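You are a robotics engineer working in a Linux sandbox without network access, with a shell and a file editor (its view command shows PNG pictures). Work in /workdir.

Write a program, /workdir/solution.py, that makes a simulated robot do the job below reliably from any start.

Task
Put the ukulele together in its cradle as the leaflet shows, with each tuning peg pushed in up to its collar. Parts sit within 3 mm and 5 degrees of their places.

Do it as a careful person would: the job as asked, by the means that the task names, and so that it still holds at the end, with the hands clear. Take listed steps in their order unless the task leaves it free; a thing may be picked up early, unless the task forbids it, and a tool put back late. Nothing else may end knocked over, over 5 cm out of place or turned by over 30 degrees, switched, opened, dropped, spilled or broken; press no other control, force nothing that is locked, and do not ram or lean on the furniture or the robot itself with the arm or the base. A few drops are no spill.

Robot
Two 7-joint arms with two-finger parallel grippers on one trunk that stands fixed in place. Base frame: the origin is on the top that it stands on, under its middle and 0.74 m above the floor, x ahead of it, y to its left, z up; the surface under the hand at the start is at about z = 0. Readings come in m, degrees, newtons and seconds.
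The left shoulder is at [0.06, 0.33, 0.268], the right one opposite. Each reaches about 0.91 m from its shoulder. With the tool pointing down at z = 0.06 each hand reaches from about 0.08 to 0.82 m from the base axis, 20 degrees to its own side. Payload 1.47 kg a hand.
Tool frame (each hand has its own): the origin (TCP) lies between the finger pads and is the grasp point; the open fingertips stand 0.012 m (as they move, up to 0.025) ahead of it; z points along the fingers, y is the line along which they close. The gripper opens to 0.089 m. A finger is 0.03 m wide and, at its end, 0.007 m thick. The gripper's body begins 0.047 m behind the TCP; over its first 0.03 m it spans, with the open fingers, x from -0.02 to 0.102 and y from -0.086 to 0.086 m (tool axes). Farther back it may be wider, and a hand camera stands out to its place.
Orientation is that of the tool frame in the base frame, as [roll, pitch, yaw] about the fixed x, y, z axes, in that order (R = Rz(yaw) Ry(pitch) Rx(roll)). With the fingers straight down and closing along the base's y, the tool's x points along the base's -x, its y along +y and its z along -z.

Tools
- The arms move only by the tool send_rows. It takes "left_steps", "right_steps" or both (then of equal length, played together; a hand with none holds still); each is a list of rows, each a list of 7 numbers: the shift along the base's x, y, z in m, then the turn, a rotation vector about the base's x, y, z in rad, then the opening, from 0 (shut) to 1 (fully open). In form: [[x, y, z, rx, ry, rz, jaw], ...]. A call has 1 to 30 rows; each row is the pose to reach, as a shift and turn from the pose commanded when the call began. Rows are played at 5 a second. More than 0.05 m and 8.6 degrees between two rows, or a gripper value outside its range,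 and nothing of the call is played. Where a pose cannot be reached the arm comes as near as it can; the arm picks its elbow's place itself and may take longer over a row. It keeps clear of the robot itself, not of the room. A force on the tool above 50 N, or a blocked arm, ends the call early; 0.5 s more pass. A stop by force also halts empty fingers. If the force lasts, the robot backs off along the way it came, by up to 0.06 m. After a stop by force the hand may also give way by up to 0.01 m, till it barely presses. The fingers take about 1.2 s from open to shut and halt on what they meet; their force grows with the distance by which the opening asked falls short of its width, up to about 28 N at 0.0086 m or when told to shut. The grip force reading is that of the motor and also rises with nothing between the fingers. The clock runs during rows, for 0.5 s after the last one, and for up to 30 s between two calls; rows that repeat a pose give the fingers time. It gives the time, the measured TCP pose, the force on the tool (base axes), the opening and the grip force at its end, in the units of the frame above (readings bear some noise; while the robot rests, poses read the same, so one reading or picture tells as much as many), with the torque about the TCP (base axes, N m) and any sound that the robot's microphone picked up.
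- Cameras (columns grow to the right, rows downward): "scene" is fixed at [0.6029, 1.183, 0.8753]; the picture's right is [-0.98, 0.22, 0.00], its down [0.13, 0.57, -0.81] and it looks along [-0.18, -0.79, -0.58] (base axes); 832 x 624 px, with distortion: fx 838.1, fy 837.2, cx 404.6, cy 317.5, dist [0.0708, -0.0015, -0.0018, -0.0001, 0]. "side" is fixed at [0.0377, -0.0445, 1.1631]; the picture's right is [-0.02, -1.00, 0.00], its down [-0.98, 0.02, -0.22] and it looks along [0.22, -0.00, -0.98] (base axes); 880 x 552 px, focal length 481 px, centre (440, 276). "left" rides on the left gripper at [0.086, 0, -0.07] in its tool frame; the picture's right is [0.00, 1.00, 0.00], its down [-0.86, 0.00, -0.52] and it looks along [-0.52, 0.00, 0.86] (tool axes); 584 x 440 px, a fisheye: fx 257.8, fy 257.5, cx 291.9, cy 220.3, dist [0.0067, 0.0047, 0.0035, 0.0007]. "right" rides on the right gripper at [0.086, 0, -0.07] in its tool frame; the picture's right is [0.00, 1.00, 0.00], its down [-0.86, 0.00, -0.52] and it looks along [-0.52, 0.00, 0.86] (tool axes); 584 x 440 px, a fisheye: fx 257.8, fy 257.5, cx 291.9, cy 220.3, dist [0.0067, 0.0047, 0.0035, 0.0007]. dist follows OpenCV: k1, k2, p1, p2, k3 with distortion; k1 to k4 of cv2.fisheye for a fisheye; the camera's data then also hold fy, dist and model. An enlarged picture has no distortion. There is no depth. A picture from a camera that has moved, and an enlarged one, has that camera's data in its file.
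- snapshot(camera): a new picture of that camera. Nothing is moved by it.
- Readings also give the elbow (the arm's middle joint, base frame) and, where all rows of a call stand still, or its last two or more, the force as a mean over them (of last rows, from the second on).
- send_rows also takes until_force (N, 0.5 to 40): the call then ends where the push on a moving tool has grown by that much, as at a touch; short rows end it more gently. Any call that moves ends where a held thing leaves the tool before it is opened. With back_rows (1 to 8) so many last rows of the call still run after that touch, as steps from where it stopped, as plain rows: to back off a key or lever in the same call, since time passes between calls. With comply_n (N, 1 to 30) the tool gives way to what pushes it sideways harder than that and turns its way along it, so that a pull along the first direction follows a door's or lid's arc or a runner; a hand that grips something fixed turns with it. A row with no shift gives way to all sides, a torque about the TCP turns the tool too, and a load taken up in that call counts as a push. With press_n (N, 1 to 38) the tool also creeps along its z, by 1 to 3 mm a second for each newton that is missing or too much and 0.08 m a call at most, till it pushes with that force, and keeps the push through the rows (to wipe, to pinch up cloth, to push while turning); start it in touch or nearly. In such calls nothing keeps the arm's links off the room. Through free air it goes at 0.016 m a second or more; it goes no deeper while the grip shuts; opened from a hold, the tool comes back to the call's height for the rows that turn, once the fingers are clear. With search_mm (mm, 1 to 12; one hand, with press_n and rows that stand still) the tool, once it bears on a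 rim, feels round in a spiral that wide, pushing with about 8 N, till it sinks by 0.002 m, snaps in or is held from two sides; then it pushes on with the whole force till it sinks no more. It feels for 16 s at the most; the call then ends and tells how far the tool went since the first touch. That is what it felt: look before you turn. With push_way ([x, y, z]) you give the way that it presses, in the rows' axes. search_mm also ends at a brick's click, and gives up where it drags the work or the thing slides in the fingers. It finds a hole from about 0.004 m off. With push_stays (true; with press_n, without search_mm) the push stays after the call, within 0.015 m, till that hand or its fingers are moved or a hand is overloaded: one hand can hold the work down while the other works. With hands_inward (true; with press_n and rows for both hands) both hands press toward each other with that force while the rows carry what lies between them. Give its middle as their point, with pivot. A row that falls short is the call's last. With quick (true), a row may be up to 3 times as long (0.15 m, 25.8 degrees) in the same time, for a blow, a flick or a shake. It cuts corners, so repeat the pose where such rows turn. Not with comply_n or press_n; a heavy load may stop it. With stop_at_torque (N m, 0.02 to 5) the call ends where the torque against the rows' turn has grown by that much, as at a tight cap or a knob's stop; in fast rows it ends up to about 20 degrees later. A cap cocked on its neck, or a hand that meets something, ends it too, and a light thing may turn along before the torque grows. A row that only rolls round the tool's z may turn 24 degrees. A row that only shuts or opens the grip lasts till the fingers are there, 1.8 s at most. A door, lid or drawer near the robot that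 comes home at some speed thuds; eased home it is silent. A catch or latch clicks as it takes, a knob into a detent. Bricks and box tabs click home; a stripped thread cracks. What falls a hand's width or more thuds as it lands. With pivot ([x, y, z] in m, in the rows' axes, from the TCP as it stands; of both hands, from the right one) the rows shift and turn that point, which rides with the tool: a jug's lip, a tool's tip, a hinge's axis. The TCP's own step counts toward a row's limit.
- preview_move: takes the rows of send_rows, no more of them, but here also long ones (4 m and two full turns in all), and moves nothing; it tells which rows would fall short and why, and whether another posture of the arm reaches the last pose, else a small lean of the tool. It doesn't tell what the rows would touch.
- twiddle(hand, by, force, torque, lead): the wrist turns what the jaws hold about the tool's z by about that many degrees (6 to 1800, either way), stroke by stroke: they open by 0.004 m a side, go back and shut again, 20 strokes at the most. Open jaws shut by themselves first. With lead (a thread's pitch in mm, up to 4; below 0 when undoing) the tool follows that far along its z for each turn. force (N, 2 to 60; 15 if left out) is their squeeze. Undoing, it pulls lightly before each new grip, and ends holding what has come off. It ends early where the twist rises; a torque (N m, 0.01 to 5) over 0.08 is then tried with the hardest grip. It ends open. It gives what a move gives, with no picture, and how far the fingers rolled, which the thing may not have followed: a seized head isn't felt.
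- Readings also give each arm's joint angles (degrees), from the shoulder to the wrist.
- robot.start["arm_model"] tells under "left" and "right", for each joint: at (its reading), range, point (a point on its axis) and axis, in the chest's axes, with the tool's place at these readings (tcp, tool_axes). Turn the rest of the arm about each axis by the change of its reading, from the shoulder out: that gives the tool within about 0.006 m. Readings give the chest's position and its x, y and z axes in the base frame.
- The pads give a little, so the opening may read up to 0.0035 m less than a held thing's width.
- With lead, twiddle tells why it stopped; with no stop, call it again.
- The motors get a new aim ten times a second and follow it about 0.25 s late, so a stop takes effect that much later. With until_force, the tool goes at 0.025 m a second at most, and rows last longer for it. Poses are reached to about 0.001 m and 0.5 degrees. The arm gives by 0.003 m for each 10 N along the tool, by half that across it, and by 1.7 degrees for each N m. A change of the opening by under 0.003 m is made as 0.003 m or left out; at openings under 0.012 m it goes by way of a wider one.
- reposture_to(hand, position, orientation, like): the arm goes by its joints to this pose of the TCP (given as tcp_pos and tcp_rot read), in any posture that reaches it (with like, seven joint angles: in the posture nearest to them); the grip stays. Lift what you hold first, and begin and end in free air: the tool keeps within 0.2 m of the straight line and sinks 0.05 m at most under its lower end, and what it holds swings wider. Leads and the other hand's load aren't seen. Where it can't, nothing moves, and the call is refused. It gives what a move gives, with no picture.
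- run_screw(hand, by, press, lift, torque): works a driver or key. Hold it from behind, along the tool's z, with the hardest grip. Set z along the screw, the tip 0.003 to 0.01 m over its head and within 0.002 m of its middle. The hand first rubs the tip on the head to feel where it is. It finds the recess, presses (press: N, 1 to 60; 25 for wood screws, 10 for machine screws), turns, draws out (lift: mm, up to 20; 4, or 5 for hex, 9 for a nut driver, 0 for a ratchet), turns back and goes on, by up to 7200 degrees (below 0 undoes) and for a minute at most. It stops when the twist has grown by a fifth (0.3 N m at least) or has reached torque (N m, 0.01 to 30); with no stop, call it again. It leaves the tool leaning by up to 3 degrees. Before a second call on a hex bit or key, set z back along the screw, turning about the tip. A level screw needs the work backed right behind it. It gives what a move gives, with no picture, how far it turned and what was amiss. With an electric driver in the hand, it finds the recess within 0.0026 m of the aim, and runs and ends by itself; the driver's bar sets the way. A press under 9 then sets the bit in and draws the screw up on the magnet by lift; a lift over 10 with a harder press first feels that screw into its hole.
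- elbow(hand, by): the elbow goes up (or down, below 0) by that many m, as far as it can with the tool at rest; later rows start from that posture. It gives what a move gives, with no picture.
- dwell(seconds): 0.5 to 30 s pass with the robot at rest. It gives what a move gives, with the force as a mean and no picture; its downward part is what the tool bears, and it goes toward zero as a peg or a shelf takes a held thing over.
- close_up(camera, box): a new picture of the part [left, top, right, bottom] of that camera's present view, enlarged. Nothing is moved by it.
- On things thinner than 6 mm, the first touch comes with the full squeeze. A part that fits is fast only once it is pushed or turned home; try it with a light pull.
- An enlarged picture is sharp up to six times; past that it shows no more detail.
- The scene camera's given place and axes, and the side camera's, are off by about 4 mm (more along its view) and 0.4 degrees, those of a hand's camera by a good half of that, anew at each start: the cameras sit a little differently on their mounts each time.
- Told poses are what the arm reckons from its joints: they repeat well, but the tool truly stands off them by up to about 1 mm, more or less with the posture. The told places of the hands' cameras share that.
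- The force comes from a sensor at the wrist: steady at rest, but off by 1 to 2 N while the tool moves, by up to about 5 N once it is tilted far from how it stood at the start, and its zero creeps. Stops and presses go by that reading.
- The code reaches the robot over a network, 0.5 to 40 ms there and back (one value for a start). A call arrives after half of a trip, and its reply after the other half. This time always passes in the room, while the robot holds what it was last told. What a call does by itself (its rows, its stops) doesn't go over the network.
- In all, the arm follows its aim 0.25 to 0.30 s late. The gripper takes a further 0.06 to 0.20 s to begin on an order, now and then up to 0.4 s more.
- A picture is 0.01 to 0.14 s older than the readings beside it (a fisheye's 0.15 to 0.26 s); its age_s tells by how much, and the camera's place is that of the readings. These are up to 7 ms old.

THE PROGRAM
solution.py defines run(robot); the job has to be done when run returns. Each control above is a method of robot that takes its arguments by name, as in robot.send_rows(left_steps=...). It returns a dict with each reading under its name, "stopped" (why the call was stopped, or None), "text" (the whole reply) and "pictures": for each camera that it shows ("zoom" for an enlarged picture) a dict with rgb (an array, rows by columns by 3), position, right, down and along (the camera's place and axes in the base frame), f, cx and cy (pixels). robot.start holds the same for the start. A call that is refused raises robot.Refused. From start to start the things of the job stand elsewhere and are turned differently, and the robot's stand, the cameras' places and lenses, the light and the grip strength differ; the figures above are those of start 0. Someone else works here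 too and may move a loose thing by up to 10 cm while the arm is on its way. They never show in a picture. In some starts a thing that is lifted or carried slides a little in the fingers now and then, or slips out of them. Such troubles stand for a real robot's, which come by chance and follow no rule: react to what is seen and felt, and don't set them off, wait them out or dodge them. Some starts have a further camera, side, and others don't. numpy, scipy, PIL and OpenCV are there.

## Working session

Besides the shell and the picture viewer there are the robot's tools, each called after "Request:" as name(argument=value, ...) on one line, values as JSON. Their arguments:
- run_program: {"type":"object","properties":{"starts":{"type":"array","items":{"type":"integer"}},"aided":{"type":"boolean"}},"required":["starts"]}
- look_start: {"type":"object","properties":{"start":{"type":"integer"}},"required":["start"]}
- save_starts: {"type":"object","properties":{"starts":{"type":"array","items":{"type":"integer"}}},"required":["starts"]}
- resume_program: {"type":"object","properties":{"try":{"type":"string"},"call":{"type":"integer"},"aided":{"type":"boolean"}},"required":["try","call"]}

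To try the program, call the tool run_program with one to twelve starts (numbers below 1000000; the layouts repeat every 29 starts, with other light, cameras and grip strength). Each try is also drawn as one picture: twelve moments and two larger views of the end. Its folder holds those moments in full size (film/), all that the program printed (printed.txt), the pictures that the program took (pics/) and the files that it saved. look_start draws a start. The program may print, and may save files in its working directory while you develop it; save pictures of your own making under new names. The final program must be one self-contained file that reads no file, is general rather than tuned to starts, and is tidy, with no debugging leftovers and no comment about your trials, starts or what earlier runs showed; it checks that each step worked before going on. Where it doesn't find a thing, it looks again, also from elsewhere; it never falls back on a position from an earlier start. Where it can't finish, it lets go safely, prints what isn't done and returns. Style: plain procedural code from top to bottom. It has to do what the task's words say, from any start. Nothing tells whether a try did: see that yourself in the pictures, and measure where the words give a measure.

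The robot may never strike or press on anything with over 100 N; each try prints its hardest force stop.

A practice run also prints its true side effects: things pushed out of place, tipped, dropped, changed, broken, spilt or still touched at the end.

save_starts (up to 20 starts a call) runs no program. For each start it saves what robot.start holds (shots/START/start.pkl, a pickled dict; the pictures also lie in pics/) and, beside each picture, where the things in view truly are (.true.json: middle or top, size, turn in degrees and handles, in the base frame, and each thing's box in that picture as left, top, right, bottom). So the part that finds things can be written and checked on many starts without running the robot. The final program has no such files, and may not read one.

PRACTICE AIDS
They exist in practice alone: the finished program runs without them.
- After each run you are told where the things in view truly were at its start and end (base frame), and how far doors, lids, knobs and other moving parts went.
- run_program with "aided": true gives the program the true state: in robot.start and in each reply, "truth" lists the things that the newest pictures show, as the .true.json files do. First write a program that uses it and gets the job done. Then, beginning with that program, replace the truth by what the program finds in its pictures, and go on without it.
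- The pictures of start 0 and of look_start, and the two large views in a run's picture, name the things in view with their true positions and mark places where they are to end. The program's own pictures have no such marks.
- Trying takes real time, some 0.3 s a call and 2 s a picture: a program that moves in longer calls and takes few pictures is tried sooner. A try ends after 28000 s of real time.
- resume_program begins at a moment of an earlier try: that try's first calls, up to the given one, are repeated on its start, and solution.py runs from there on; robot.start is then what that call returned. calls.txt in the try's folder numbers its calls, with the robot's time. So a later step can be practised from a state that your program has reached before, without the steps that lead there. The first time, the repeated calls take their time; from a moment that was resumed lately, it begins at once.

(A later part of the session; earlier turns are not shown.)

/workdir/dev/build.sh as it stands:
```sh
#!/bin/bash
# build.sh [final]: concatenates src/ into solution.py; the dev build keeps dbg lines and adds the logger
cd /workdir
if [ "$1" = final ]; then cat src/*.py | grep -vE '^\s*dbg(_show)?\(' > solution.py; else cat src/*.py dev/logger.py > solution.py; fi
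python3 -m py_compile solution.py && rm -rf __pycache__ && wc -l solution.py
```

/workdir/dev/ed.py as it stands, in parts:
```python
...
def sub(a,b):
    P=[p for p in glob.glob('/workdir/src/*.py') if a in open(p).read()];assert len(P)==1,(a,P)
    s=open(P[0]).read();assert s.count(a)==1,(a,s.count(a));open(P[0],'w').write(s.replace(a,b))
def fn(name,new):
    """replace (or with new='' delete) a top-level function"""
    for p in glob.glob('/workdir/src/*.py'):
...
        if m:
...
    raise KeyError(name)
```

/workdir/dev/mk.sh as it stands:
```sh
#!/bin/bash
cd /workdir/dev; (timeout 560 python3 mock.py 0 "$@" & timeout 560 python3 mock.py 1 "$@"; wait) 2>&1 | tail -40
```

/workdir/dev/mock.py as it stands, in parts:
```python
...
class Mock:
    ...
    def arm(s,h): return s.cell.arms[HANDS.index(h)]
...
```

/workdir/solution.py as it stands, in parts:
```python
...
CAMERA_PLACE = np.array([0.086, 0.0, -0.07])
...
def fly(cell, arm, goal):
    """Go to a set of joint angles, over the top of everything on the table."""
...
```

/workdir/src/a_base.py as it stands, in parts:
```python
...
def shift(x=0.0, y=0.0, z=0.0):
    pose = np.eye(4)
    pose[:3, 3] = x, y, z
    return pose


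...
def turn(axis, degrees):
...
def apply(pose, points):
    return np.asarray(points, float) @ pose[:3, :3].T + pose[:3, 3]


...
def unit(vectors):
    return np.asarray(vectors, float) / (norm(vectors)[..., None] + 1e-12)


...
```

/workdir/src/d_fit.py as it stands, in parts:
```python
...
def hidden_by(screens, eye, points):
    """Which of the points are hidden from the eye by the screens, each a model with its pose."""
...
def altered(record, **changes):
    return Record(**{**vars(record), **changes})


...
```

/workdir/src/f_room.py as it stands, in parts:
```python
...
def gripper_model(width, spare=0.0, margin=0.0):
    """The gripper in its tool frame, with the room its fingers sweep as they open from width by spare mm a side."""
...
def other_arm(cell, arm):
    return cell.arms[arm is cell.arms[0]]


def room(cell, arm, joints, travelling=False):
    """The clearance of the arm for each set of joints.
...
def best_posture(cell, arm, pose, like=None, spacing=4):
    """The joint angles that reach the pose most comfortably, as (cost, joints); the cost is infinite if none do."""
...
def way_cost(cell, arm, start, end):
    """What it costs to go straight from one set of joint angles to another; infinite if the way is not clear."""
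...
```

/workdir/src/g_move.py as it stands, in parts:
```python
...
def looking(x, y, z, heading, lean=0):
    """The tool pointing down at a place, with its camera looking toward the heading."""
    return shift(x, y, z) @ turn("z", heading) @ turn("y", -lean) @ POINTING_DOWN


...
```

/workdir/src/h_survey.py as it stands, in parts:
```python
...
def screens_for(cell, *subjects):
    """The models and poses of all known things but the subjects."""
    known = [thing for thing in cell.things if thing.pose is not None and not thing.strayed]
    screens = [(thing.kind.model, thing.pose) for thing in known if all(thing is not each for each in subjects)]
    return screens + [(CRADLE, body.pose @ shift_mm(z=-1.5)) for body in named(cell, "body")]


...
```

```bash
cd /workdir && cat src/k_fit.py src/m_run.py dev/mock.py dev/logger.py dev/ed.py dev/show.py dev/lg.py dev/live.py dev/tab.py
```

```text
# ---------------------------------------------------------------- fitting a part

def nearest_seat(thing):
    return min((pose for _, pose in seats_of(thing)), key=lambda pose: gap(pose, thing.pose)[1])


def way_in(thing):
    return nearest_seat(thing)[:3, 0] if thing.name == "peg" else -nearest_seat(thing)[:3, 2] * np.sign(thing.pose[2, 2])


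def still_out(thing):
    """How far, in mm, each of the part's joints has yet to go in."""
    return (apply(nearest_seat(thing), thing.joints) - apply(thing.pose, thing.joints)) @ way_in(thing) / MM


def tool_at(arm, out):
    """The pose of the tool that holds its load in line with the seat, so many mm out of it."""
    return shift(*-way_in(arm.load) * out * MM) @ nearest_seat(arm.load) @ inv(arm.hold)


def sight_seat(cell, arms, thing):
    """Measure a part and what it goes into in the same pictures, from the working hand and the watching one."""
    arm, seat = arms[0], nearest_seat(thing)
    around = (thing.joints[:, None] + np.array(corners(both(30), both(30), [0])) * MM).reshape(-1, 3)
    close = np.vstack([apply(thing.pose, around), apply(seat, around)])
    whole = np.vstack([close, apply(thing.pose, thing.kind.hull)])
    views = [picture(cell, each, points) for each in arms for points in ([close, whole] if thing.name == "neck" else [whole])]
    doubt = spread((3, 0.7, 2), (0.7, 6, 0.7)) if arm.load else spread(3, 3)
    pinch = arm.tool @ shift_mm(z=fingertip(arm.opening) - 4) if arm.load else None
    host, part = refit(cell, thing, views, doubt, pinch, thing.host)
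    dbg("sight", len(arms), (host.score, part.score), "host", step_between(thing.host.pose, host.pose) / spread(1, 1), "part", step_between(inv(arm.tool) @ thing.pose, inv(arm.tool) @ part.pose) / spread(1, 1))
    dbg_show("host", views, host.model, host.pose, screens_for(cell, thing, thing.host))
    dbg_show("part", views, part.model, part.pose, screens_for(cell, thing, thing.host))
    if min(host.score, part.score) < 0.3:
        raise RuntimeError(f"the {thing.name} cannot be made out at its seat")
    thing.host.pose, thing.pose, arm.hold = host.pose, part.pose, inv(arm.tool) @ part.pose


def feel_about(cell, arm, radius):
    """Slide the load round in a spiral under a light push, so that it finds its way in."""
    way, sideways, turns = way_in(arm.load), nearest_seat(arm.load)[:3, 1], np.linspace(0, 6 * np.pi, 27)
    ring = np.outer(np.cos(turns), sideways) + np.outer(np.sin(turns), np.cross(way, sideways))
    spiral = np.pad(ring * np.linspace(0.3, radius, 27)[:, None] * MM, ((0, 3), (0, 3)))
    send(cell, arm, spiral, press_n=3, push_way=way.tolist())


def engage(cell, arms, thing):
    """Start the held part into its seat."""
    arm = arms[0]
    for trial in range(6):
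        move(cell, arm, tool_at(arm, thing.depth + 4), 5)
        sight_seat(cell, arms, thing)
        glide(cell, arm, tool_at(arm, thing.depth + 2), 1)
        glide(cell, arm, tool_at(arm, thing.depth - 4.5), 0.5, until_force=3)
        dbg("peck", still_out(thing), "of", thing.depth, step_between(nearest_seat(thing), thing.pose) / spread(1, 1))
        if still_out(thing).max() > thing.depth - 2.5:
            feel_about(cell, arm, 1.2 + 0.2 * trial)
            dbg("felt", still_out(thing), arm.force, step_between(nearest_seat(thing), thing.pose) / spread(1, 1))
        sight_seat(cell, arms, thing)
        dbg("seen", still_out(thing), step_between(nearest_seat(thing), thing.pose) / spread(1, 1))
        if still_out(thing).max() < thing.depth - 2:
            return
        glide(cell, arm, shift(*-way_in(thing) * 6 * MM) @ arm.aim, 2)
    raise RuntimeError(f"the {thing.name} does not go in")


def thumb(cell, arm, thing, forces):
    """Press a part home with the shut fingers."""
    x, z, heading = THUMB_SPOTS[thing.name]
    way = way_in(thing)
    spot = shift(z=(z + fingertip(0)) * MM) @ levelled(thing.pose @ shift_mm(x), apply(thing.pose, [x * MM, 0, 0])[2])
    tool = min((spot @ turn("z", heading + side) @ POINTING_DOWN for side in (0, 180)), key=lambda tool: gap(tool, arm.tool)[1])
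    back = shift(*-way * 5 * MM) @ tool
    set_jaw(cell, arm, 0)
    travel(cell, arm, shift(z=0.02) @ back, arm.joints)
    move(cell, arm, back, 5)
    glide(cell, arm, shift(*way * 4 * MM) @ tool, 1, until_force=3)
    dbg("touch", (tool - arm.tool)[:3, 3] @ way / MM)
    for force in forces:
        send(cell, arm, np.zeros((12, 6)), press_n=force, push_way=way.tolist())
        dbg("thumb", force, (tool - arm.tool)[:3, 3] @ way / MM, arm.force)
    glide(cell, arm, back, 3)
    glide(cell, arm, shift(z=0.03) @ back)
    set_jaw(cell, arm, FULL_OPENING)


def insert(cell, arm, thing, goal):
    way = goal.pose[:3, 0] if thing.name == "peg" else -UP
    ahead = shift(*-way * (thing.depth + 6) * MM) @ goal.pose
    travel(cell, arm, shift(z=0.035) @ ahead @ inv(arm.hold), goal.joints)
    near = thinned(thing.kind.model.point[cdist(thing.kind.model.point, thing.joints).min(axis=1) < 0.03], 0.005)
    arms = [arm, other_arm(cell, arm)] if watch(cell, other_arm(cell, arm), apply(ahead, near)) else [arm]
    sight_seat(cell, arms, thing)
    engage(cell, arms, thing)
    glide(cell, arm, shift(*way_in(thing) * (still_out(thing).max() + 5) * MM) @ arm.aim, 1, until_force=6)
    dbg("fed", still_out(thing), arm.force)
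    for force in (5, 10, 15):
        send(cell, arm, np.zeros((12, 6)), press_n=force, push_way=way.tolist())
        dbg("pressed", force, still_out(thing), arm.force)
    send(cell, arm, np.zeros((10, 6)), press_n=2, push_way=way.tolist())
    release(cell, arm)
    set_jaw(cell, arm, FULL_OPENING)
    sight_seat(cell, arms, thing)
    dbg("RESULT", thing.name, still_out(thing), step_between(np.eye(4), inv(nearest_seat(thing)) @ thing.pose) / spread(1, 1))
    park(cell, other_arm(cell, arm))
    if thing.name in THUMB_SPOTS and still_out(thing).max() > 0.8:
        thumb(cell, arm, thing, (8, 15, 22, 30, 3) if thing.name == "peg" else (8, 15, 3))
        sight_seat(cell, [arm], thing)
        dbg("RESULT2", thing.name, still_out(thing), step_between(np.eye(4), inv(nearest_seat(thing)) @ thing.pose) / spread(1, 1))
    if still_out(thing).max() > 4 and thing.name not in ("peg", "saddle", "string guide"):
        raise ValueError("not in")


THUMB_SPOTS = {"neck": (8, 0, 90), "peg": (-43, -6, 0)}


# ---------------------------------------------------------------- the job

# The steps of the leaflet: the part, what it goes into, its pose there, how deep it goes in,
# and the points of it that are joined (mm).
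STEPS = [
    ("brace", "body", shift_mm(-19.7, 0, 0) @ turn("z", 90), 13, corners(both(60), [0], [-8])),
    ("neck", "body", shift_mm(120.15, 0, 3.35), 36, [(-8, 0, -39)]),
    ("soundboard", "body", shift_mm(0, 0, 3.3), 6.7, corners((-80, 80), both(55), [0])),
    ("rosette", "soundboard", shift_mm(45.16, 0, 4), 8, corners(both(16), both(16), [-8])),
    ("bridge", "soundboard", shift_mm(-51.65, 0, 9) @ turn("z", 90), 8.4, corners(both(28), [0], [-9])),
    ("saddle", "bridge", shift_mm(0, 0, 10), 6, corners(both(18), [0], [-8])),
    ("string guide", "neck", shift_mm(175.7, 0, 9) @ turn("z", 90), 7, corners(both(16), [0], [-8])),
    ("fretboard", "neck", shift_mm(71, 0, 5.4), 5.8, corners((-50.7, 57.6), [0], [-5.4])),
] + [("peg", "neck", shift_mm(x, 28.05 * side, -14.5) @ turn("z", -90 * side), 26.5, [(24, 0, 0)])
     for side in both(1) for x in (216.4, 261.2)]


def new_cell(robot):
    """Everything that the program knows about the robot and the table."""
    arms = []
    for name in HANDS:
        model = robot.start["arm_model"][name]
        sign = np.sign(model["axis"][0][2])
        arms.append(Record(name=name, signs=np.array([sign, 1] * 3 + [sign]), limits=np.array(model["range"]),
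                           shoulder=np.add(model["point"][0], robot.start["chest position"]),
                           parked=np.array([0, -22, 0, 110, 0, 92, 0.0]), 
                           aim=np.eye(4), mount=np.eye(4), jaw=FULL_OPENING, load=None, table=None))
    things = [Record(name=name, kind=KINDS[name], pose=None, strayed=False, host=None)
              for name in ("leaflet", "body", "rack", "holder")]
    for name, host, seat, depth, joints in STEPS:
        host = next(thing for thing in things if thing.name == host)
        things.append(Record(name=name, kind=KINDS[name], pose=None, strayed=False, host=host, seat=seat,
                             depth=depth, joints=np.array(joints) * MM, fitted=False))
    cell = Record(robot=robot, arms=arms, things=things, stand=stand_model(arms), views=[], balked=[],
                  near=np.array([-0.1, -0.55]), far=np.array([0.7, 0.7]))
    take_readings(cell, robot.start)
    return cell


def run(robot):
    cell = new_cell(robot)
    survey(cell)
    for thing in [thing for thing in cell.things if thing.host]:
        for attempt in range(3):
            try:
                plan = pick_up(cell, thing)
                if not plan.direct:
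                    set_down(cell, plan.arm, plan.goal.pose, plan.goal.joints)
                    continue
                insert(cell, plan.arm, thing, plan.goal)
                break
            except (RuntimeError, robot.Refused) as trouble:
                dbg("TROUBLE", trouble)
                if any(arm.load for arm in cell.arms):
                    return
        else:
            if thing.name in ("neck", "soundboard", "bridge"):
                return
# kinematic stand-in for the robot, with perfect vision: checks planning on all layouts.  mock.py half [layouts] [-v]
from t7 import *
from tab import truth
for _f in sorted(glob.glob('/workdir/src/[e-z]*.py')): exec(compile(open(_f).read(),_f,'exec'))
import time,traceback
VERB='-v' in sys.argv
OUT=[]
def dbg(*a):
    t=' '.join(str(np.round(x,2).tolist()) if isinstance(x,(np.ndarray,float)) else str(x) for x in a)
    if VERB: print(t[:200])
    if a[0]=='plan' and len(a)>2: OUT.append(f"{a[1][:3]}:{a[2][0]}{'' if a[3] in (True,'seat') else '*'+str(a[3])[:1]}{a[4]:.0f}")
    elif a[0] in ('TROUBLE','plan'): OUT.append('<'+t+'>')
def dbg_show(*a): pass
class Refused(Exception): pass
class Mock:
    Refused=Refused
    def __init__(s,n):
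        s.start=pickle.load(open(f'/workdir/shots/{n}/start.pkl','rb'));s.r={k:v for k,v in s.start.items() if k.startswith(HANDS)};s.n=0;s.held={}
    def put(s,h,T,q):
        s.r[h+'_tcp_pos']=T[:3,3].tolist();s.r[h+'_tcp_rot']=Rotation.from_matrix(T[:3,:3]).as_euler('xyz',degrees=True);s.r[h+'_joint angles']=q
    def arm(s,h): return s.cell.arms[HANDS.index(h)]
    def dwell(s,**k): s.n+=1;return dict(s.r)
    def reposture_to(s,hand,position,orientation,like):
        s.n+=1;T=shift(*position);T[:3,:3]=Rotation.from_euler('xyz',orientation,degrees=True).as_matrix();s.put(hand,T,like);return dict(s.r)
    def send_rows(s,**k):
        s.n+=1;h='left' if 'left_steps' in k else 'right';a=s.arm(h);R=np.array(k[h+'_steps']);assert len(R)<=30
        d=np.diff(np.vstack([np.zeros(7),R]),axis=0);assert norm(d[:,:3]).max()<=.05 and norm(d[:,3:6]).max()<=8.6*DEG
        T=nudged(a.aim,R[-1,:6]);ld=a.load
        if ld is not None and 'until_force' in k:
            P=T@a.hold;S=min((p for _,p in seats_of(ld)),key=lambda p:gap(p,P)[1]);w=S[:3,0] if ld.name=='peg' else -UP;o=(P-S)[:3,3]@w
            if gap(S,P)[0]<15 and o>0: T=shift(*-w*o)@T
            T=shift(z=max(0,-apply(P,ld.kind.hull)[:,2].min()))@T
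        J=postures(a,T,0,1);st=None
        if not len(J) or bend_between(a.joints,J).min()>100: st='mock: falls short'
        else: s.put(h,T,J[norm(J-a.joints).argmin()])
        s.r[h+'_opening']=R[-1,6]*.089 if R[-1,6]>0 else s.held.get(h,0)*1e-3
        if R[-1,6]>0: s.held.pop(h,None)
        return dict(s.r,stopped=st)
def true_pose(t):
    n=NAMES[t['name']];k=KINDS[n];yaw=t['yaw']+(90 if n in('brace','bridge','saddle','string guide','peg') else 0);R=turn('z',yaw)
    if n in('saddle','string guide','brace') and t['tilt']>60: R=R@turn('x',90)
    if n=='leaflet': return shift(*t['centre'][:2])@R@shift(0,-.0965)
    return shift(*t['centre'])@R@shift(*-k.middle)
def survey(cell):
    cell.robot.cell=cell;tr=truth(LAY);b=[t for t in tr if t['name']=='ukulele body'][0]['centre']
    for arm in cell.arms:
        for x,y,hd in LOOKOUTS[arm.name]: travel(cell,arm,looking(x,y,.42,hd))
    for t in tr:
        th=[x for x in cell.things if x.name==NAMES[t['name']] and x.pose is None]
        if th: th[0].pose=true_pose(t)
    for x in cell.things:
        if x.name=='rack': x.pose=shift(b[0]+.035,b[1]-.54,.0045)
        if x.name=='holder': x.pose=shift(b[0]-.0855,b[1]-.2305,.012)@turn('z',-90)
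        if x.name=='body': x.pose=shift(b[0],b[1],.06)@turn('z',-90)
    cell.things=[x for x in cell.things if x.pose is not None]
    cell.near=np.array([-.06,b[1]-.755]);cell.far=np.array([b[0]+.45,b[1]+.47])
    g=np.array(corners(np.arange(-6,int(cell.far[0]*100))/100,np.arange(int(cell.near[1]*100),int(cell.far[1]*100))/100,[0]))
    occ=np.vstack([apply(p,thinned(m.skin,.008)) for m,p in screens_for(cell)]+[corners([b[0]+.155],np.arange(b[1]-.42,b[1]+.12,.005),[0])])
    from scipy.spatial import cKDTree
    cell.bare=g[(cKDTree(occ[:,:2]).query(g[:,:2])[0]>.008)&(cdist(g[:,:2],[(0,0),(.06,.33),(.06,-.33)]).min(1)>.065)]
def picture(*a,**k): return None
def locate(*a,**k): pass
def clutter(*a): return 0
def sight_seat(*a,**k): pass
_set_jaw=set_jaw
def set_jaw(cell,arm,opening):
    f=sys._getframe(1).f_locals
    if opening==0 and 'width' in f: cell.robot.held[arm.name]=f['width']
    _set_jaw(cell,arm,opening)
if os.path.exists('/workdir/dev/mock_extra.py'): exec(open('/workdir/dev/mock_extra.py').read())
if __name__=='__main__':
  lays=[int(a) for a in sys.argv[2:] if a.isdigit()] or range(29)
  for LAY in lays[int(sys.argv[1])::2]:
    OUT.clear();t0=time.time();m=Mock(LAY)
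    try: run(m)
    except Exception: print(traceback.format_exc()[-600:])
    print(LAY,f'{time.time()-t0:.0f}s',m.n,' '.join(k for k,_ in itertools.groupby(OUT))[:420],flush=True)


# development wrapper
import pickle as _pk, time as _time, traceback as _tb
_LOG, _TXT, _SHOW = [], [], []


def _fmt(x):
    if isinstance(x, (np.ndarray, float, np.floating)) or (isinstance(x, tuple) and x and isinstance(x[0], (float, np.floating))):
        return str(np.round(x, 2).tolist()).replace(', ', ' ')
    return str(x)


def dbg(*a):
    _TXT.append('[%d] ' % (len(_LOG) - 1) + ' '.join(map(_fmt, a)))


def dbg_show(tag, views, model, pose, screens):
    names = {id(k.model): n for n, k in KINDS.items()}; names[id(CRADLE)] = 'cradle'
    _SHOW.append((len(_LOG) - 1, tag, [(v.call, v.pose.copy()) for v in views], names[id(model)], pose, [(names[id(m)], p) for m, p in screens]))


def pstr(T):
    return _fmt(T[:3, 3] / MM) + _fmt(Rotation.from_matrix(T[:3, :3]).as_euler('xyz', degrees=True))


_picture = picture


def picture(*a, **k):
    v = _picture(*a, **k); v.call = len(_LOG) - 1
    return v


class _Proxy:
    def __init__(self, robot):
        self._r = robot; self.start = robot.start; self.Refused = robot.Refused
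        _LOG.append(('start', {}, {k: v for k, v in robot.start.items() if k != 'pictures'}))

    def __getattr__(self, name):
        def call(**kw):
            try:
                r = getattr(self._r, name)(**kw)
            except self._r.Refused as e:
                _LOG.append((name, kw, {'refused': str(e)})); dbg('REFUSED', name, e); raise
            _LOG.append((name, kw, {k: v for k, v in r.items() if k != 'pictures'}))
            if name != 'close_up':
                for l in r['text'].split('\n'):
                    if not l.startswith(('clock:', 'left_', 'right_', 'chest ', 'left joints', 'right joints', 'head pan', 'stops so far')): dbg('SAYS', l.split('; the commanded')[0].replace('the force on the tool changed by as much as was asked','touch')[:170])
            return r
        return call


_run = run


def run(robot):
    t0 = _time.time(); c0 = _time.process_time()
    try:
        _run(_Proxy(robot))
    except Exception:
        dbg(_tb.format_exc()); raise
    finally:
        dbg('real', _time.time() - t0, 'cpu', _time.process_time() - c0)
        _pk.dump(_LOG, open('log.pkl', 'wb')); _pk.dump(_SHOW, open('show.pkl', 'wb')); open('dbg.txt', 'w').write('\n'.join(_TXT) + '\n')
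import re,glob
def sub(a,b):
    P=[p for p in glob.glob('/workdir/src/*.py') if a in open(p).read()];assert len(P)==1,(a,P)
    s=open(P[0]).read();assert s.count(a)==1,(a,s.count(a));open(P[0],'w').write(s.replace(a,b))
def fn(name,new):
    """replace (or with new='' delete) a top-level function"""
    for p in glob.glob('/workdir/src/*.py'):
        s=open(p).read();m=re.search(r'^def %s\(.*?(^\n\n|\Z)'%name,s,re.S|re.M)
        if m:
            open(p,'w').write(s[:m.start()]+(new.strip('\n')+'\n'+m.group(1) if new else '')+s[m.end():]);return
    raise KeyError(name)
# show.py run start call[:tag] ... : draws the fits logged at these calls
from t7 import *
def loadview(n,s,call,pose,_c={}):
    d=rundir(n,s)
    if d not in _c:
        L=pickle.load(open(d+'/log.pkl','rb'));F=sorted(glob.glob(d+'/pics/*_zoom.png'),key=lambda f:int(f.split('/')[-1].split('_')[0]))
        _c[d]=L,dict(zip([i for i,(name,kw,r) in enumerate(L) if name=='close_up' and 'refused' not in r],F))
    L,F=_c[d];c=load(F[call]);c.update(hand=L[call][1]['camera'],tag='wide',i=call);v=mk(c)
    if pose is not None: v.pose=pose
    r=[x[2] for x in L[:call+1] if 'left_tcp_pos' in x[2]][-1];v.tools={}
    for h in HANDS:
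        T=shift(*r[h+'_tcp_pos']);T[:3,:3]=Rotation.from_euler('xyz',r[h+'_tcp_rot'],degrees=True).as_matrix();v.tools[h]=T
        v.screens.append((gripper_model(round(r[h+'_opening']*1e3),0,2),T))
    return v
def entries(n,s):
    M=lambda a:CRADLE if a=='cradle' else KINDS[a].model
    for call,tag,vs,name,pose,scr in pickle.load(open(rundir(n,s)+'/show.pkl','rb')):
        yield Record(call=call,tag=tag,name=name,model=M(name),pose=pose,screens=[(M(a),p) for a,p in scr],views=lambda vs=vs:[loadview(n,s,c,p) for c,p in vs])
if __name__=='__main__':
    n=int(sys.argv[1]);ims=[];lab=[]
    for a in sys.argv[2:]:
        s,calls=a.split(':');s=int(s);E=list(entries(n,s))
        for c in calls.split(','):
            raw=c.endswith('r');c=int(c.rstrip('r'));e=[x for x in E if x.call==c]
            for v in (e[0].views() if e else [loadview(n,s,c,None)]):
                ims.append(draw(v,[] if raw else [(x.model,x.pose) for x in e],screens=[(x.model,x.pose) for x in e]+([q for q in e[0].screens if all(q[0] is not x.model for x in e)] if e else [])));lab.append(f'{s}:{v.i}')
    k=len(ims);sheet(ims,min(k,3) if k<=6 else 4 if k<=12 else 6,500 if k<=6 else 400 if k<=12 else 300,labels=lab)
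# lg.py run start from to [hand]: prints the calls
import sys,pickle,numpy as np
n,s,a,b=map(int,sys.argv[1:5]);L=pickle.load(open('/workdir/runs/%03d_start%d/log.pkl'%(n,s),'rb'))
f=lambda x,d=0:' '.join(f'{v:.{d}f}' for v in x)
for i in range(a,min(b+1,len(L))):
    name,kw,r=L[i]
    if name=='close_up': continue
    h=kw.get('hand') or ('left' if 'left_steps' in kw else 'right' if 'right_steps' in kw else None)
    if h is None and len(sys.argv)>5: h=sys.argv[5]
    if h is None: continue
    o={k:v for k,v in kw.items() if k not in('hand','position','orientation','like','push_way') and 'steps' not in k}
    t=f'{i} {name[:4]} {h[0]} '+(f"like[{f(kw['like'])}] " if 'like' in kw else f"n{len(kw[h+'_steps'])}[{f(np.array(kw[h+'_steps'][-1][:3])*1e3,1)}] " if name=='send_rows' else '')+(str(o) if o else '')
    if 'refused' in r: print(t,'REFUSED',r['refused'][:60]);continue
    print(t,f"p[{f(np.array(r[h+'_tcp_pos'])*1e3,1)}]",f"q[{f(r[h+'_joint angles'])}]" if '-f' not in sys.argv else f"r[{f(r[h+'_tcp_rot'],1)}] F[{f(r[h+'_wrist_force'],1)}] M[{f(r[h+'_moment'],2)}] o{r[h+'_opening']*1e3:.1f}",(r.get('stopped') or '')[:50])
# loads the current src into this namespace, with dev helpers
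import os;os.environ["OMP_NUM_THREADS"]=os.environ["OPENBLAS_NUM_THREADS"]="1"
import sys,os;sys.path.insert(0,'/workdir/dev')
from d7 import *
for _f in sorted(glob.glob('/workdir/src/*.py')): exec(compile(open(_f).read(),_f,'exec'))
def pstr(T): return str((T[:3,3]/MM).round(2).tolist())+str(Rotation.from_matrix(T[:3,:3]).as_euler('xyz',degrees=True).round(2).tolist())
def dbg(*a): pass
def draw(view,items,gamma=0.65,screens=(),crop=None,S=1):
    im=(255*(np.clip(view.image,0,255)/255.)**gamma).astype(np.uint8);im=cv2.resize(im,None,fx=S,fy=S,interpolation=cv2.INTER_CUBIC)
    allp=[]
    for model,pose in items:
        idx=visible_edges(model,pose,view,[s for s in screens if s[0] is not model])
        if not len(idx): continue
        P,_,off,cl,px=find_edges(model,pose,view,idx,0.5*MM)
        ok=cl*np.exp(-(off/np.maximum(0.4*MM,1.1*px))**2)>0.5
        for (u,v),o in zip((pixels(view,P)+.5)*S-.5,ok):
            cv2.circle(im,(int(round(u)),int(round(v))),1,(0,255,0) if o else (255,0,255),-1);allp.append((u,v))
    if crop and allp:
        a=np.array(allp);c=(a.max(0)+a.min(0))/2;r=int((a.max(0)-a.min(0)).max()/2+crop)
        im=cv2.getRectSubPix(im,(2*r,2*r),(float(c[0]),float(c[1])))
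    return im
cv2.setNumThreads(1)
import json,glob,pickle
def truth(s):
    out={}
    for c in ['scene','side','left','right']:
        try: t=json.load(open(f'/workdir/shots/{s}/pics/000_{c}.true.json'))
        except Exception as e: continue
        for th in t['things']:
            out[(th['name'],tuple(th['centre']))]=th
    return list(out.values())
if __name__=='__main__':
    names={}
    for s in range(29):
        for th in truth(s):
            names.setdefault(th['name'],[]).append((s,th))
    for n,l in names.items():
        print(n, set(tuple(t['size']) for s,t in l), set(tuple(t['foot_top_z']) for s,t in l), set(k for s,t in l for k in t))
        print('  ',' | '.join(f"{s}:{t['centre'][0]:.3f},{t['centre'][1]:.3f},{t['yaw']:.0f}"+(f",t{t['tilt']},z{t['centre'][2]}" if t['tilt'] not in (0,90) else '') for s,t in l))
```

```bash
cd /workdir/dev && cat > mock_extra.py <<'EOF'
_route=route
def route(cell,arm,goal):
    try: return _route(cell,arm,goal)
    except RuntimeError:
        print('NOWAY',arm.name,arm.joints.round(),goal.round(),room(cell,arm,np.linspace(arm.joints,goal,12),True).round(3), 'other',other_arm(cell,arm).joints.round(), other_arm(cell,arm).tool[:3,3].round(2))
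        raise
EOF
./mk.sh 14 10
```

```text
NOWAY right [  0. -22.   0. 110.   0.  92.   0.] [ 87.  12.   1. 118. -36.  68. -52.] [ 0.122  0.086  0.051  0.014 -0.023 -0.057 -0.067 -0.083 -0.09  -0.054
 -0.002  0.028] other [ 57.   6.   0. 122.  -0.  52. -33.] [ 0.32 -0.07  0.16]
14 23s 78 bra:l5 nec:l3 nec:l2 <TROUBLE the right arm has no clear way>
NOWAY right [  0. -22.   0. 110.   0.  92.   0.] [ 96.   6.  -8. 125. -36.  66. -52.] [ 0.093  0.086  0.083  0.086  0.068  0.025 -0.037 -0.091 -0.089 -0.062
 -0.008  0.044] other [ 74.  -8. -26. 141.  -5.  46. -38.] [0.32 0.04 0.14]
10 62s 286 bra:l8 nec:r3 sou:l4 ros:r4 bri:r9 bri:r8 sad:l7 sad:l6 str:r5 str:r4 fre:l4 <TROUBLE the right arm has no clear way>
```

```bash
cd /workdir/dev && python3 - <<'EOF'
from ed import *
fn('watch','''
def watch(cell, arm, points, working):
    """Put a free hand where its camera sees the points across the other hand's line of sight; tells if it could.

    working is the posture toward which the other arm is going to move meanwhile.
    """
    worker, middle, options = other_arm(cell, arm), points.mean(axis=0), []
    later = altered(cell, arms=[arm, altered(worker, joints=working)])
    screens = [(gripper_model(round(worker.opening), 0, 2), worker.tool), *screens_for(cell, worker.load)]
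    for heading, (distance, height, lean) in itertools.product(range(0, 360, 20), WATCH_POSTS):
        pose = shift(*middle) @ turn("z", heading) @ looking(-distance, 0, height, 0, lean)
        cost, joints = best_posture(cell, arm, pose)
        if cost < 4 and min(room(each, arm, joints, True)[0] for each in (cell, later)) > 0.025:
            hidden = hidden_by(screens, apply(pose, CAMERA_PLACE), points).mean()
            aslant = abs(unit(pose[:2, 0]) @ worker.tool[:2, 0] + 0.3)
            options.append((cost / 3 + 5 * (hidden + distance + height) + aslant, joints))
    for _, joints in sorted(options, key=lambda option: option[0]):
        if way_cost(cell, arm, arm.joints, joints) < 3:
            fly(cell, arm, joints)
            return True
    return False
''')
sub("apply(ahead, near)) else [arm]","apply(ahead, near), goal.joints) else [arm]")
EOF
./mk.sh 14 10 17 11 && ./build.sh
```

```text
14 71s 431 bra:l5 nec:l3 nec:l2 sou:l4 ros:l6 bri:r8 bri:r7 sad:r6 str:l5 fre:l4 peg:l3 peg:l2 peg:r5 peg:r4 peg:r5 peg:r8
10 82s 456 bra:l8 nec:r3 sou:l4 ros:r4 bri:r9 bri:r8 sad:l7 sad:l6 str:r5 str:r4 fre:l4 peg:r*F7 peg:r3 peg:l4 peg:l3 peg:r4 peg:r3
17 50s 439 bra:l4 nec:l3 nec:l2 sou:l4 sou:l3 ros:r3 bri:r7 sad:r6 str:l7 fre:l3 peg:r6 peg:r5 peg:r4 peg:r*F6 peg:r*F5 peg:r4 peg:r3
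11 53s 431 bra:r7 nec:l3 nec:l2 sou:l4 ros:r6 ros:r5 bri:l6 sad:r8 str:l4 str:l3 fre:l4 peg:l3 peg:l2 peg:l5 peg:r5 peg:r4
1652 solution.py
```

Request:
run_program(starts=[43,39,46], aided=true)

```text
start 43: the program ran to its end; ended at 308 s after 193 calls; force stops 0; side effects: none; picture: runs/016_start43/film.png
truly, at the start (base frame, m): spruce brace middle [0.13, -0.103, 0.008], turned -40.0 degrees; ukulele neck middle [0.475, -0.097, 0.03], turned -90.0 degrees; spruce soundboard middle [0.327, 0.538, 0.017], turned 139.0 degrees; rosette ring middle [0.195, -0.287, 0.006], turned 117.0 degrees; ukulele bridge middle [0.394, -0.187, 0.005], turned -169.0 degrees; fretboard middle [0.48, 0.209, 0.017], turned -90.0 degrees; white saddle middle [0.206, 0.102, 0.012], turned -69.0 degrees; black string guide middle [0.16, 0.019, 0.008], turned 58.0 degrees; tuning peg middle [0.314, -0.332, 0.02], turned -90.0 degrees; tuning peg middle [0.394, -0.332, 0.02], turned -90.0 degrees; tuning peg middle [0.314, -0.388, 0.02], turned -90.0 degrees; tuning peg middle [0.386, -0.372, 0.011], turned -91.0 degrees; leaflet middle [0.65, -0.016, 0.133], turned -94.0 degrees; ukulele body middle [0.32, 0.18, 0.034], turned -90.0 degrees
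truly, at the end (base frame, m): spruce brace middle [0.32, 0.2, 0.052], turned -90.0 degrees; ukulele neck middle [0.32, -0.077, 0.044], turned -90.0 degrees; spruce soundboard middle [0.327, 0.538, 0.017], turned 139.0 degrees; rosette ring middle [0.195, -0.287, 0.006], turned 117.0 degrees; ukulele bridge middle [0.394, -0.187, 0.005], turned -169.0 degrees; fretboard middle [0.48, 0.209, 0.017], turned -90.0 degrees; white saddle middle [0.206, 0.102, 0.012], turned -69.0 degrees; black string guide middle [0.16, 0.019, 0.008], turned 58.0 degrees; tuning peg middle [0.314, -0.332, 0.02], turned -90.0 degrees; tuning peg middle [0.394, -0.332, 0.02], turned -90.0 degrees; tuning peg middle [0.314, -0.388, 0.02], turned -90.0 degrees; tuning peg middle [0.386, -0.372, 0.011], turned -91.0 degrees; ukulele body middle [0.32, 0.18, 0.034], turned -90.0 degrees; leaflet middle [0.65, -0.016, 0.133], turned -94.0 degrees

start 39: the program ran to its end; ended at 302 s after 198 calls; force stops 0; side effects: none; picture: runs/016_start39/film.png
truly, at the start (base frame, m): spruce brace middle [0.171, -0.418, 0.008], turned 156.0 degrees; ukulele neck middle [0.383, 0.059, 0.021], turned 178.0 degrees; spruce soundboard middle [0.284, 0.544, 0.02], turned 144.0 degrees; rosette ring middle [0.568, -0.309, 0.006], turned 136.0 degrees; ukulele bridge middle [0.113, -0.167, 0.005], turned -146.0 degrees; fretboard middle [0.48, 0.259, 0.017], turned -90.0 degrees; white saddle middle [0.263, -0.128, 0.008], turned -131.0 degrees; black string guide middle [0.179, 0.215, 0.008], turned -124.0 degrees; tuning peg middle [0.322, -0.295, 0.011], turned -82.0 degrees; tuning peg middle [0.394, -0.282, 0.02], turned -90.0 degrees; tuning peg middle [0.314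, -0.338, 0.02], turned -90.0 degrees; tuning peg middle [0.394, -0.338, 0.02], turned -90.0 degrees; ukulele body middle [0.32, 0.23, 0.034], turned -90.0 degrees; leaflet middle [0.653, 0.075, 0.133], turned -90.0 degrees
truly, at the end (base frame, m): spruce brace middle [0.171, -0.418, 0.008], turned 156.0 degrees; ukulele neck middle [0.32, -0.026, 0.044], turned -90.0 degrees; spruce soundboard middle [0.284, 0.544, 0.02], turned 144.0 degrees; rosette ring middle [0.568, -0.309, 0.006], turned 136.0 degrees; ukulele bridge middle [0.113, -0.167, 0.005], turned -146.0 degrees; fretboard middle [0.48, 0.259, 0.017], turned -90.0 degrees; white saddle middle [0.263, -0.128, 0.008], turned -131.0 degrees; black string guide middle [0.179, 0.215, 0.008], turned -124.0 degrees; tuning peg middle [0.322, -0.295, 0.011], turned -82.0 degrees; tuning peg middle [0.394, -0.282, 0.02], turned -90.0 degrees; tuning peg middle [0.314, -0.338, 0.02], turned -90.0 degrees; tuning peg middle [0.394, -0.338, 0.02], turned -90.0 degrees; ukulele body middle [0.32, 0.231, 0.034], turned -90.0 degrees; leaflet middle [0.653, 0.075, 0.133], turned -90.0 degrees

start 46: the program ran to its end; ended at 317 s after 183 calls; force stops 0; side effects: uk board is still touched; picture: runs/016_start46/film.png
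truly, at the start (base frame, m): spruce brace middle [0.234, -0.249, 0.008], turned -150.0 degrees; ukulele neck middle [0.475, -0.147, 0.03], turned -90.0 degrees; spruce soundboard middle [0.338, 0.438, 0.021], turned -72.0 degrees; rosette ring middle [0.536, -0.488, 0.006], turned -89.0 degrees; ukulele bridge middle [0.092, -0.172, 0.005], turned -9.0 degrees; fretboard middle [0.48, 0.159, 0.017], turned -90.0 degrees; white saddle middle [0.364, -0.324, 0.008], turned -47.0 degrees; black string guide middle [0.135, 0.027, 0.008], turned 156.0 degrees; tuning peg middle [0.314, -0.382, 0.02], turned -90.0 degrees; tuning peg middle [0.394, -0.382, 0.02], turned -90.0 degrees; tuning peg middle [0.314, -0.438, 0.02], turned -90.0 degrees; tuning peg middle [0.392, -0.421, 0.011], turned -96.0 degrees; ukulele body middle [0.32, 0.13, 0.034], turned -90.0 degrees; leaflet middle [0.644, -0.065, 0.133], turned -86.0 degrees
truly, at the end (base frame, m): spruce brace middle [0.32, 0.15, 0.052], turned 90.0 degrees; ukulele neck middle [0.32, -0.127, 0.044], turned -90.0 degrees; spruce soundboard middle [0.32, 0.131, 0.073], turned -90.0 degrees; rosette ring middle [0.536, -0.488, 0.006], turned -89.0 degrees; ukulele bridge middle [0.092, -0.172, 0.005], turned -9.0 degrees; fretboard middle [0.48, 0.159, 0.017], turned -90.0 degrees; white saddle middle [0.364, -0.324, 0.008], turned -47.0 degrees; black string guide middle [0.135, 0.027, 0.008], turned 156.0 degrees; tuning peg middle [0.314, -0.382, 0.02], turned -90.0 degrees; tuning peg middle [0.394, -0.382, 0.02], turned -90.0 degrees; tuning peg middle [0.314, -0.438, 0.02], turned -90.0 degrees; tuning peg middle [0.392, -0.421, 0.011], turned -96.0 degrees; ukulele body middle [0.32, 0.13, 0.034],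 turned -90.0 degrees; leaflet middle [0.644, -0.065, 0.133], turned -86.0 degrees
```

```bash
cd /workdir/runs && cut -c1-200 016_start43/dbg.txt | tail -50; for s in 39 46; do echo; grep -E "TROUBLE|plan|RESULT|REFUSED|real|calib" 016_start$s/dbg.txt | cut -c1-200; tail -6 016_start$s/dbg.txt | cut -c1-200; done
```

```text
[64] found brace [(0.79, [129.0, -103.0, 8.0]), (0.59, [439.0, 466.0, 9.0])]
[64] found peg [(0.55, [597.0, 168.0, 13.0]), (0.37, [592.0, 105.0, 14.0]), (0.31, [386.0, -371.0, 13.0]), (0.3, [571.0, -98.0, 8.0]), (0.3, [-36.0, 312.0, 13.0])]
[64] found saddle [(0.74, [205.0, 102.0, 12.0]), (0.41, [-33.0, 333.0, 10.0])]
[64] found string guide [(0.58, [160.0, 19.0, 8.0]), (0.26, [283.0, 415.0, 1.0])]
[64] plan brace left True 5.16 1.06 10 4.5 [0.0 0.0 12.8][180.0 0.0 -0.0] [83.0 16.0 -2.0 136.0 3.0 28.0 128.0]
[74] locate brace 0.71 [128.56 -103.14 15.76][0.0 0.03 49.63] moved [0.64 1.15]
[74] plan brace left True 4.56 1.06 10 4.5 [0.0 0.0 12.8][180.0 0.0 -0.0] [77.0 16.0 3.0 136.0 -2.0 29.0 132.0]
[79] grasped 10.0 10 [-0.1 -0.5 -0.1]
[88] sight 2 [0.88 0.75] host [-0.43 -0.58 -0.16 -0.1 -0.14 -0.32] part [-0.54 -0.15 -0.55 -0.03 -0.2 0.04]
[91] sight 2 [0.87 0.75] host [0.35 0.08 0.21 0.01 -0.02 0.09] part [0.51 -0.11 -0.13 0.15 0.11 -0.02]
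[93] peck [8.88 8.97] of 13 [0.36 0.21 8.93 -0.09 -0.04 -0.02]
[95] sight 2 [0.87 0.82] host [0.11 -0.12 0.05 -0.01 0.02 0.01] part [-0.17 0.26 -0.09 0.05 -0.04 -0.03]
[95] seen [8.96 9.0] [0.09 0.07 8.98 -0.03 -0.02 -0.0]
[96] SAYS stopped in row 14 (left hand): touch
[96] fed [-0.34 -0.3] [0.3 0.3 -0.1]
[97] pressed 5 [-0.55 -0.3] [-1.0 1.7 7.1]
[98] pressed 10 [-0.55 -0.3] [-2.3 2.4 10.1]
[99] pressed 15 [-0.55 -0.3] [-4.8 3.6 15.2]
[105] sight 2 [0.86 0.81] host [0.18 0.28 -0.14 -0.07 -0.0 -0.0] part [0.17 -0.41 -0.33 4.14 0.06 0.07]
[105] RESULT brace [-0.18 0.19] [-0.51 -0.3 -0.02 4.18 -0.18 -0.05]
[107] plan neck left True 2.55 1.36 38.32 4.5 [130.0 0.0 17.76][180.0 0.0 180.0] [45.0 34.0 0.0 97.0 -0.0 49.0 136.0]
[116] locate neck 0.68 [474.12 39.15 49.75][0.06 -0.06 -90.08] moved [1.72 0.58]
[116] plan neck left True 2.16 1.36 38.32 4.5 [130.0 0.0 17.76][180.0 0.0 180.0] [44.0 34.0 1.0 98.0 -1.0 48.0 136.0]
[121] grasped 38.4 38.32 [-0.2 0.3 0.0]
[132] sight 2 [0.92 0.81] host [-0.83 -0.92 -0.28 -0.04 0.11 0.16] part [0.09 -1.24 0.06 0.12 0.04 -0.22]
[137] sight 2 [0.91 0.82] host [0.47 -0.1 0.17 0.05 0.02 -0.08] part [-0.13 0.01 -0.26 0.03 0.17 0.03]
[139] peck [31.25] of 36 [0.4 0.33 31.25 -0.04 0.17 -0.01]
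[143] sight 2 [0.91 0.83] host [0.52 0.25 0.21 0.03 0.05 -0.08] part [-0.13 0.29 -8.67 0.05 4.2 0.03]
[143] seen [40.47] [0.32 0.02 39.79 4.13 0.16 0.04]
[149] sight 2 [0.92 0.82] host [-0.26 -0.11 0.03 0.04 -0.05 0.09] part [-0.22 -0.06 -0.03 0.06 0.06 -0.07]
[151] peck [31.16] of 36 [-0.1 -0.5 31.17 -0.25 0.08 -0.07]
[155] sight 2 [0.87 0.84] host [-1.09 1.99 -1.27 -0.13 -0.32 -0.05] part [0.1 0.1 -0.56 -0.01 0.42 0.02]
[155] seen [33.43] [1.21 -1.23 32.68 0.3 0.39 -0.04]
[156] SAYS stopped in row 27 (left hand): touch
[156] fed [1.31] [-0.4 0.4 -0.4]
[157] pressed 5 [1.55] [-1.4 2.0 3.8]
[158] pressed 10 [1.55] [-1.7 4.2 9.5]
[159] pressed 15 [0.72] [-3.6 4.5 14.4]
[167] sight 2 [0.18 0.79] host [-2.81 114.81 1.99 -0.1 0.0 0.11] part [0.33 0.06 -0.58 0.07 -0.39 0.12]
[167] TROUBLE the neck cannot be made out at its seat
[167] plan neck left True 3.34 1.66 38.32 4.5 [130.0 0.0 19.01][180.0 0.0 180.0] [56.0 15.0 1.0 126.0 -1.0 40.0 148.0]
[178] locate neck 0.68 [319.3 59.69 63.4][0.09 -0.05 -89.92] moved [0.75 0.38]
[178] plan neck left True 3.09 1.36 38.32 4.5 [130.0 0.0 17.76][180.0 0.0 180.0] [54.0 14.0 3.0 126.0 -1.0 39.0 148.0]
[183] grasped 38.4 38.32 [0.1 0.7 -0.5]
[184] SAYS stopped in row 7 (left hand): the held thing left the tool
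[184] TROUBLE the neck slipped out of the fingers
[184] plan neck left True 1.83 1.36 38.32 4.5 [130.0 0.0 17.76][180.0 0.0 180.0] [53.0 11.0 4.0 125.0 -1.0 44.0 148.0]
[193] locate neck 0.31 [326.63 62.3 95.5][-6.9 5.79 -91.35] moved [8.23 9.41]
[193] TROUBLE the neck is not where it was seen
[193] real 377.22 cpu 98.85

[50] calibrated left 0.9 [0.45 2.05 -1.86][0.26 0.09 0.03] [319.24 230.5 59.88][-0.03 -0.07 -89.76]
[64] calibrated right 0.9 [-4.09 -0.27 -2.08][-0.06 0.2 0.23] [320.25 230.56 59.95][0.06 -0.16 -89.91]
[64] plan brace left True 7.75 1.18 10 4.5 [5.65 -0.0 13.09][180.0 15.0 -0.0] [58.0 75.0 48.0 51.0 -44.0 56.0 160.0]
[73] TROUBLE the left arm did not arrive: None
[73] plan brace left True 7.75 1.18 10 4.5 [5.65 -0.0 13.09][180.0 15.0 -0.0] [58.0 75.0 48.0 51.0 -44.0 56.0 160.0]
[77] TROUBLE the left arm did not arrive: None
[77] plan brace left True 7.75 1.18 10 4.5 [5.65 -0.0 13.09][180.0 15.0 -0.0] [58.0 75.0 48.0 51.0 -44.0 56.0 160.0]
[81] TROUBLE the left arm did not arrive: None
[81] plan neck right True 3.19 1.36 38.32 4.5 [130.0 0.0 17.76][180.0 0.0 180.0] [57.0 23.0 -7.0 118.0 0.0 40.0 52.0]
[92] plan neck right True 2.75 1.36 38.32 4.5 [130.0 0.0 17.76][180.0 0.0 180.0] [54.0 22.0 -4.0 120.0 0.0 38.0 52.0]
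[98] TROUBLE the neck slipped out of the fingers
[98] plan neck right True 2.75 1.36 38.32 4.5 [130.0 0.0 17.76][180.0 0.0 180.0] [54.0 19.0 -4.0 119.0 -0.0 42.0 52.0]
[107] plan neck right True 2.91 1.36 38.32 4.5 [130.0 0.0 17.76][180.0 0.0 180.0] [52.0 18.0 -1.0 124.0 -8.0 34.0 60.0]
[114] TROUBLE the fingers missed the neck
[114] plan neck right True 2.91 1.36 38.32 4.5 [130.0 0.0 17.76][180.0 0.0 180.0] [52.0 18.0 -1.0 124.0 -8.0 34.0 60.0]
[123] plan neck right True 2.76 1.36 38.32 4.5 [130.0 0.0 17.76][180.0 0.0 180.0] [54.0 22.0 -4.0 120.0 0.0 37.0 52.0]
[198] TROUBLE the neck cannot be made out at its seat
[198] real 385.22 cpu 104.65
[188] pressed 5 [1.74] [-0.7 -0.4 2.9]
[189] pressed 10 [2.19] [-2.6 -1.8 9.4]
[190] pressed 15 [2.31] [-4.0 -3.9 13.9]
[198] sight 2 [0.0 0.36] host [2.71 -169.3 -2.14 -0.01 0.04 0.06] part [-118.39 0.15 25.62 -1.26 -0.39 0.6]
[198] TROUBLE the neck cannot be made out at its seat
[198] real 385.22 cpu 104.65

[50] calibrated left 0.91 [0.1 1.23 -2.58][0.03 -0.38 -0.18] [319.36 130.19 59.92][-0.1 0.07 -90.04]
[64] calibrated right 0.89 [-2.62 2.55 -4.56][-0.1 0.09 0.18] [319.43 129.82 59.88][-0.07 0.05 -90.1]
[64] plan brace left True 3.98 1.06 10 4.5 [0.0 0.0 12.8][180.0 0.0 180.0] [74.0 41.0 -1.0 93.0 2.0 46.0 12.0]
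[74] plan brace left True 3.61 1.06 10 4.5 [0.0 0.0 12.8][180.0 0.0 180.0] [76.0 41.0 -3.0 94.0 3.0 45.0 12.0]
[105] RESULT brace [-0.41 -0.39] [0.36 -0.15 -0.4 1.16 -0.01 0.03]
[107] plan neck left True 2.59 1.36 38.32 4.5 [130.0 0.0 17.76][180.0 0.0 180.0] [48.0 42.0 -0.0 84.0 3.0 55.0 136.0]
[116] plan neck left True 2.25 1.36 38.32 4.5 [130.0 0.0 17.76][180.0 0.0 180.0] [46.0 41.0 3.0 86.0 -3.0 53.0 140.0]
[155] RESULT neck [-0.77] [0.68 -0.21 -0.78 0.04 0.05 -0.09]
[157] plan soundboard left True 6.05 0.0 62.2 4.5 [-51.65 0.0 20.33][180.0 0.0 180.0] [-41.0 -6.0 8.0 161.0 12.0 27.0 64.0]
[166] plan soundboard left True 5.65 0.0 62.2 4.5 [-51.65 0.0 20.33][180.0 0.0 180.0] [-45.0 -4.0 12.0 159.0 12.0 29.0 64.0]
[183] TROUBLE the soundboard cannot be made out at its seat
[183] real 380.38 cpu 100.3
[166] plan soundboard left True 5.65 0.0 62.2 4.5 [-51.65 0.0 20.33][180.0 0.0 180.0] [-45.0 -4.0 12.0 159.0 12.0 29.0 64.0]
[171] grasped 62.0 62.2 [-1.0 -0.4 3.4]
[180] sight 2 [0.79 0.74] host [-0.53 0.81 -0.73 0.07 -0.08 -0.09] part [-0.41 -0.07 0.23 0.07 0.62 0.08]
[183] sight 2 [0.11 0.83] host [-0.95 5.72 -0.67 -0.02 0.0 -0.17] part [-0.09 0.11 -0.09 -0.01 -0.1 -0.05]
[183] TROUBLE the soundboard cannot be made out at its seat
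[183] real 380.38 cpu 100.3
```

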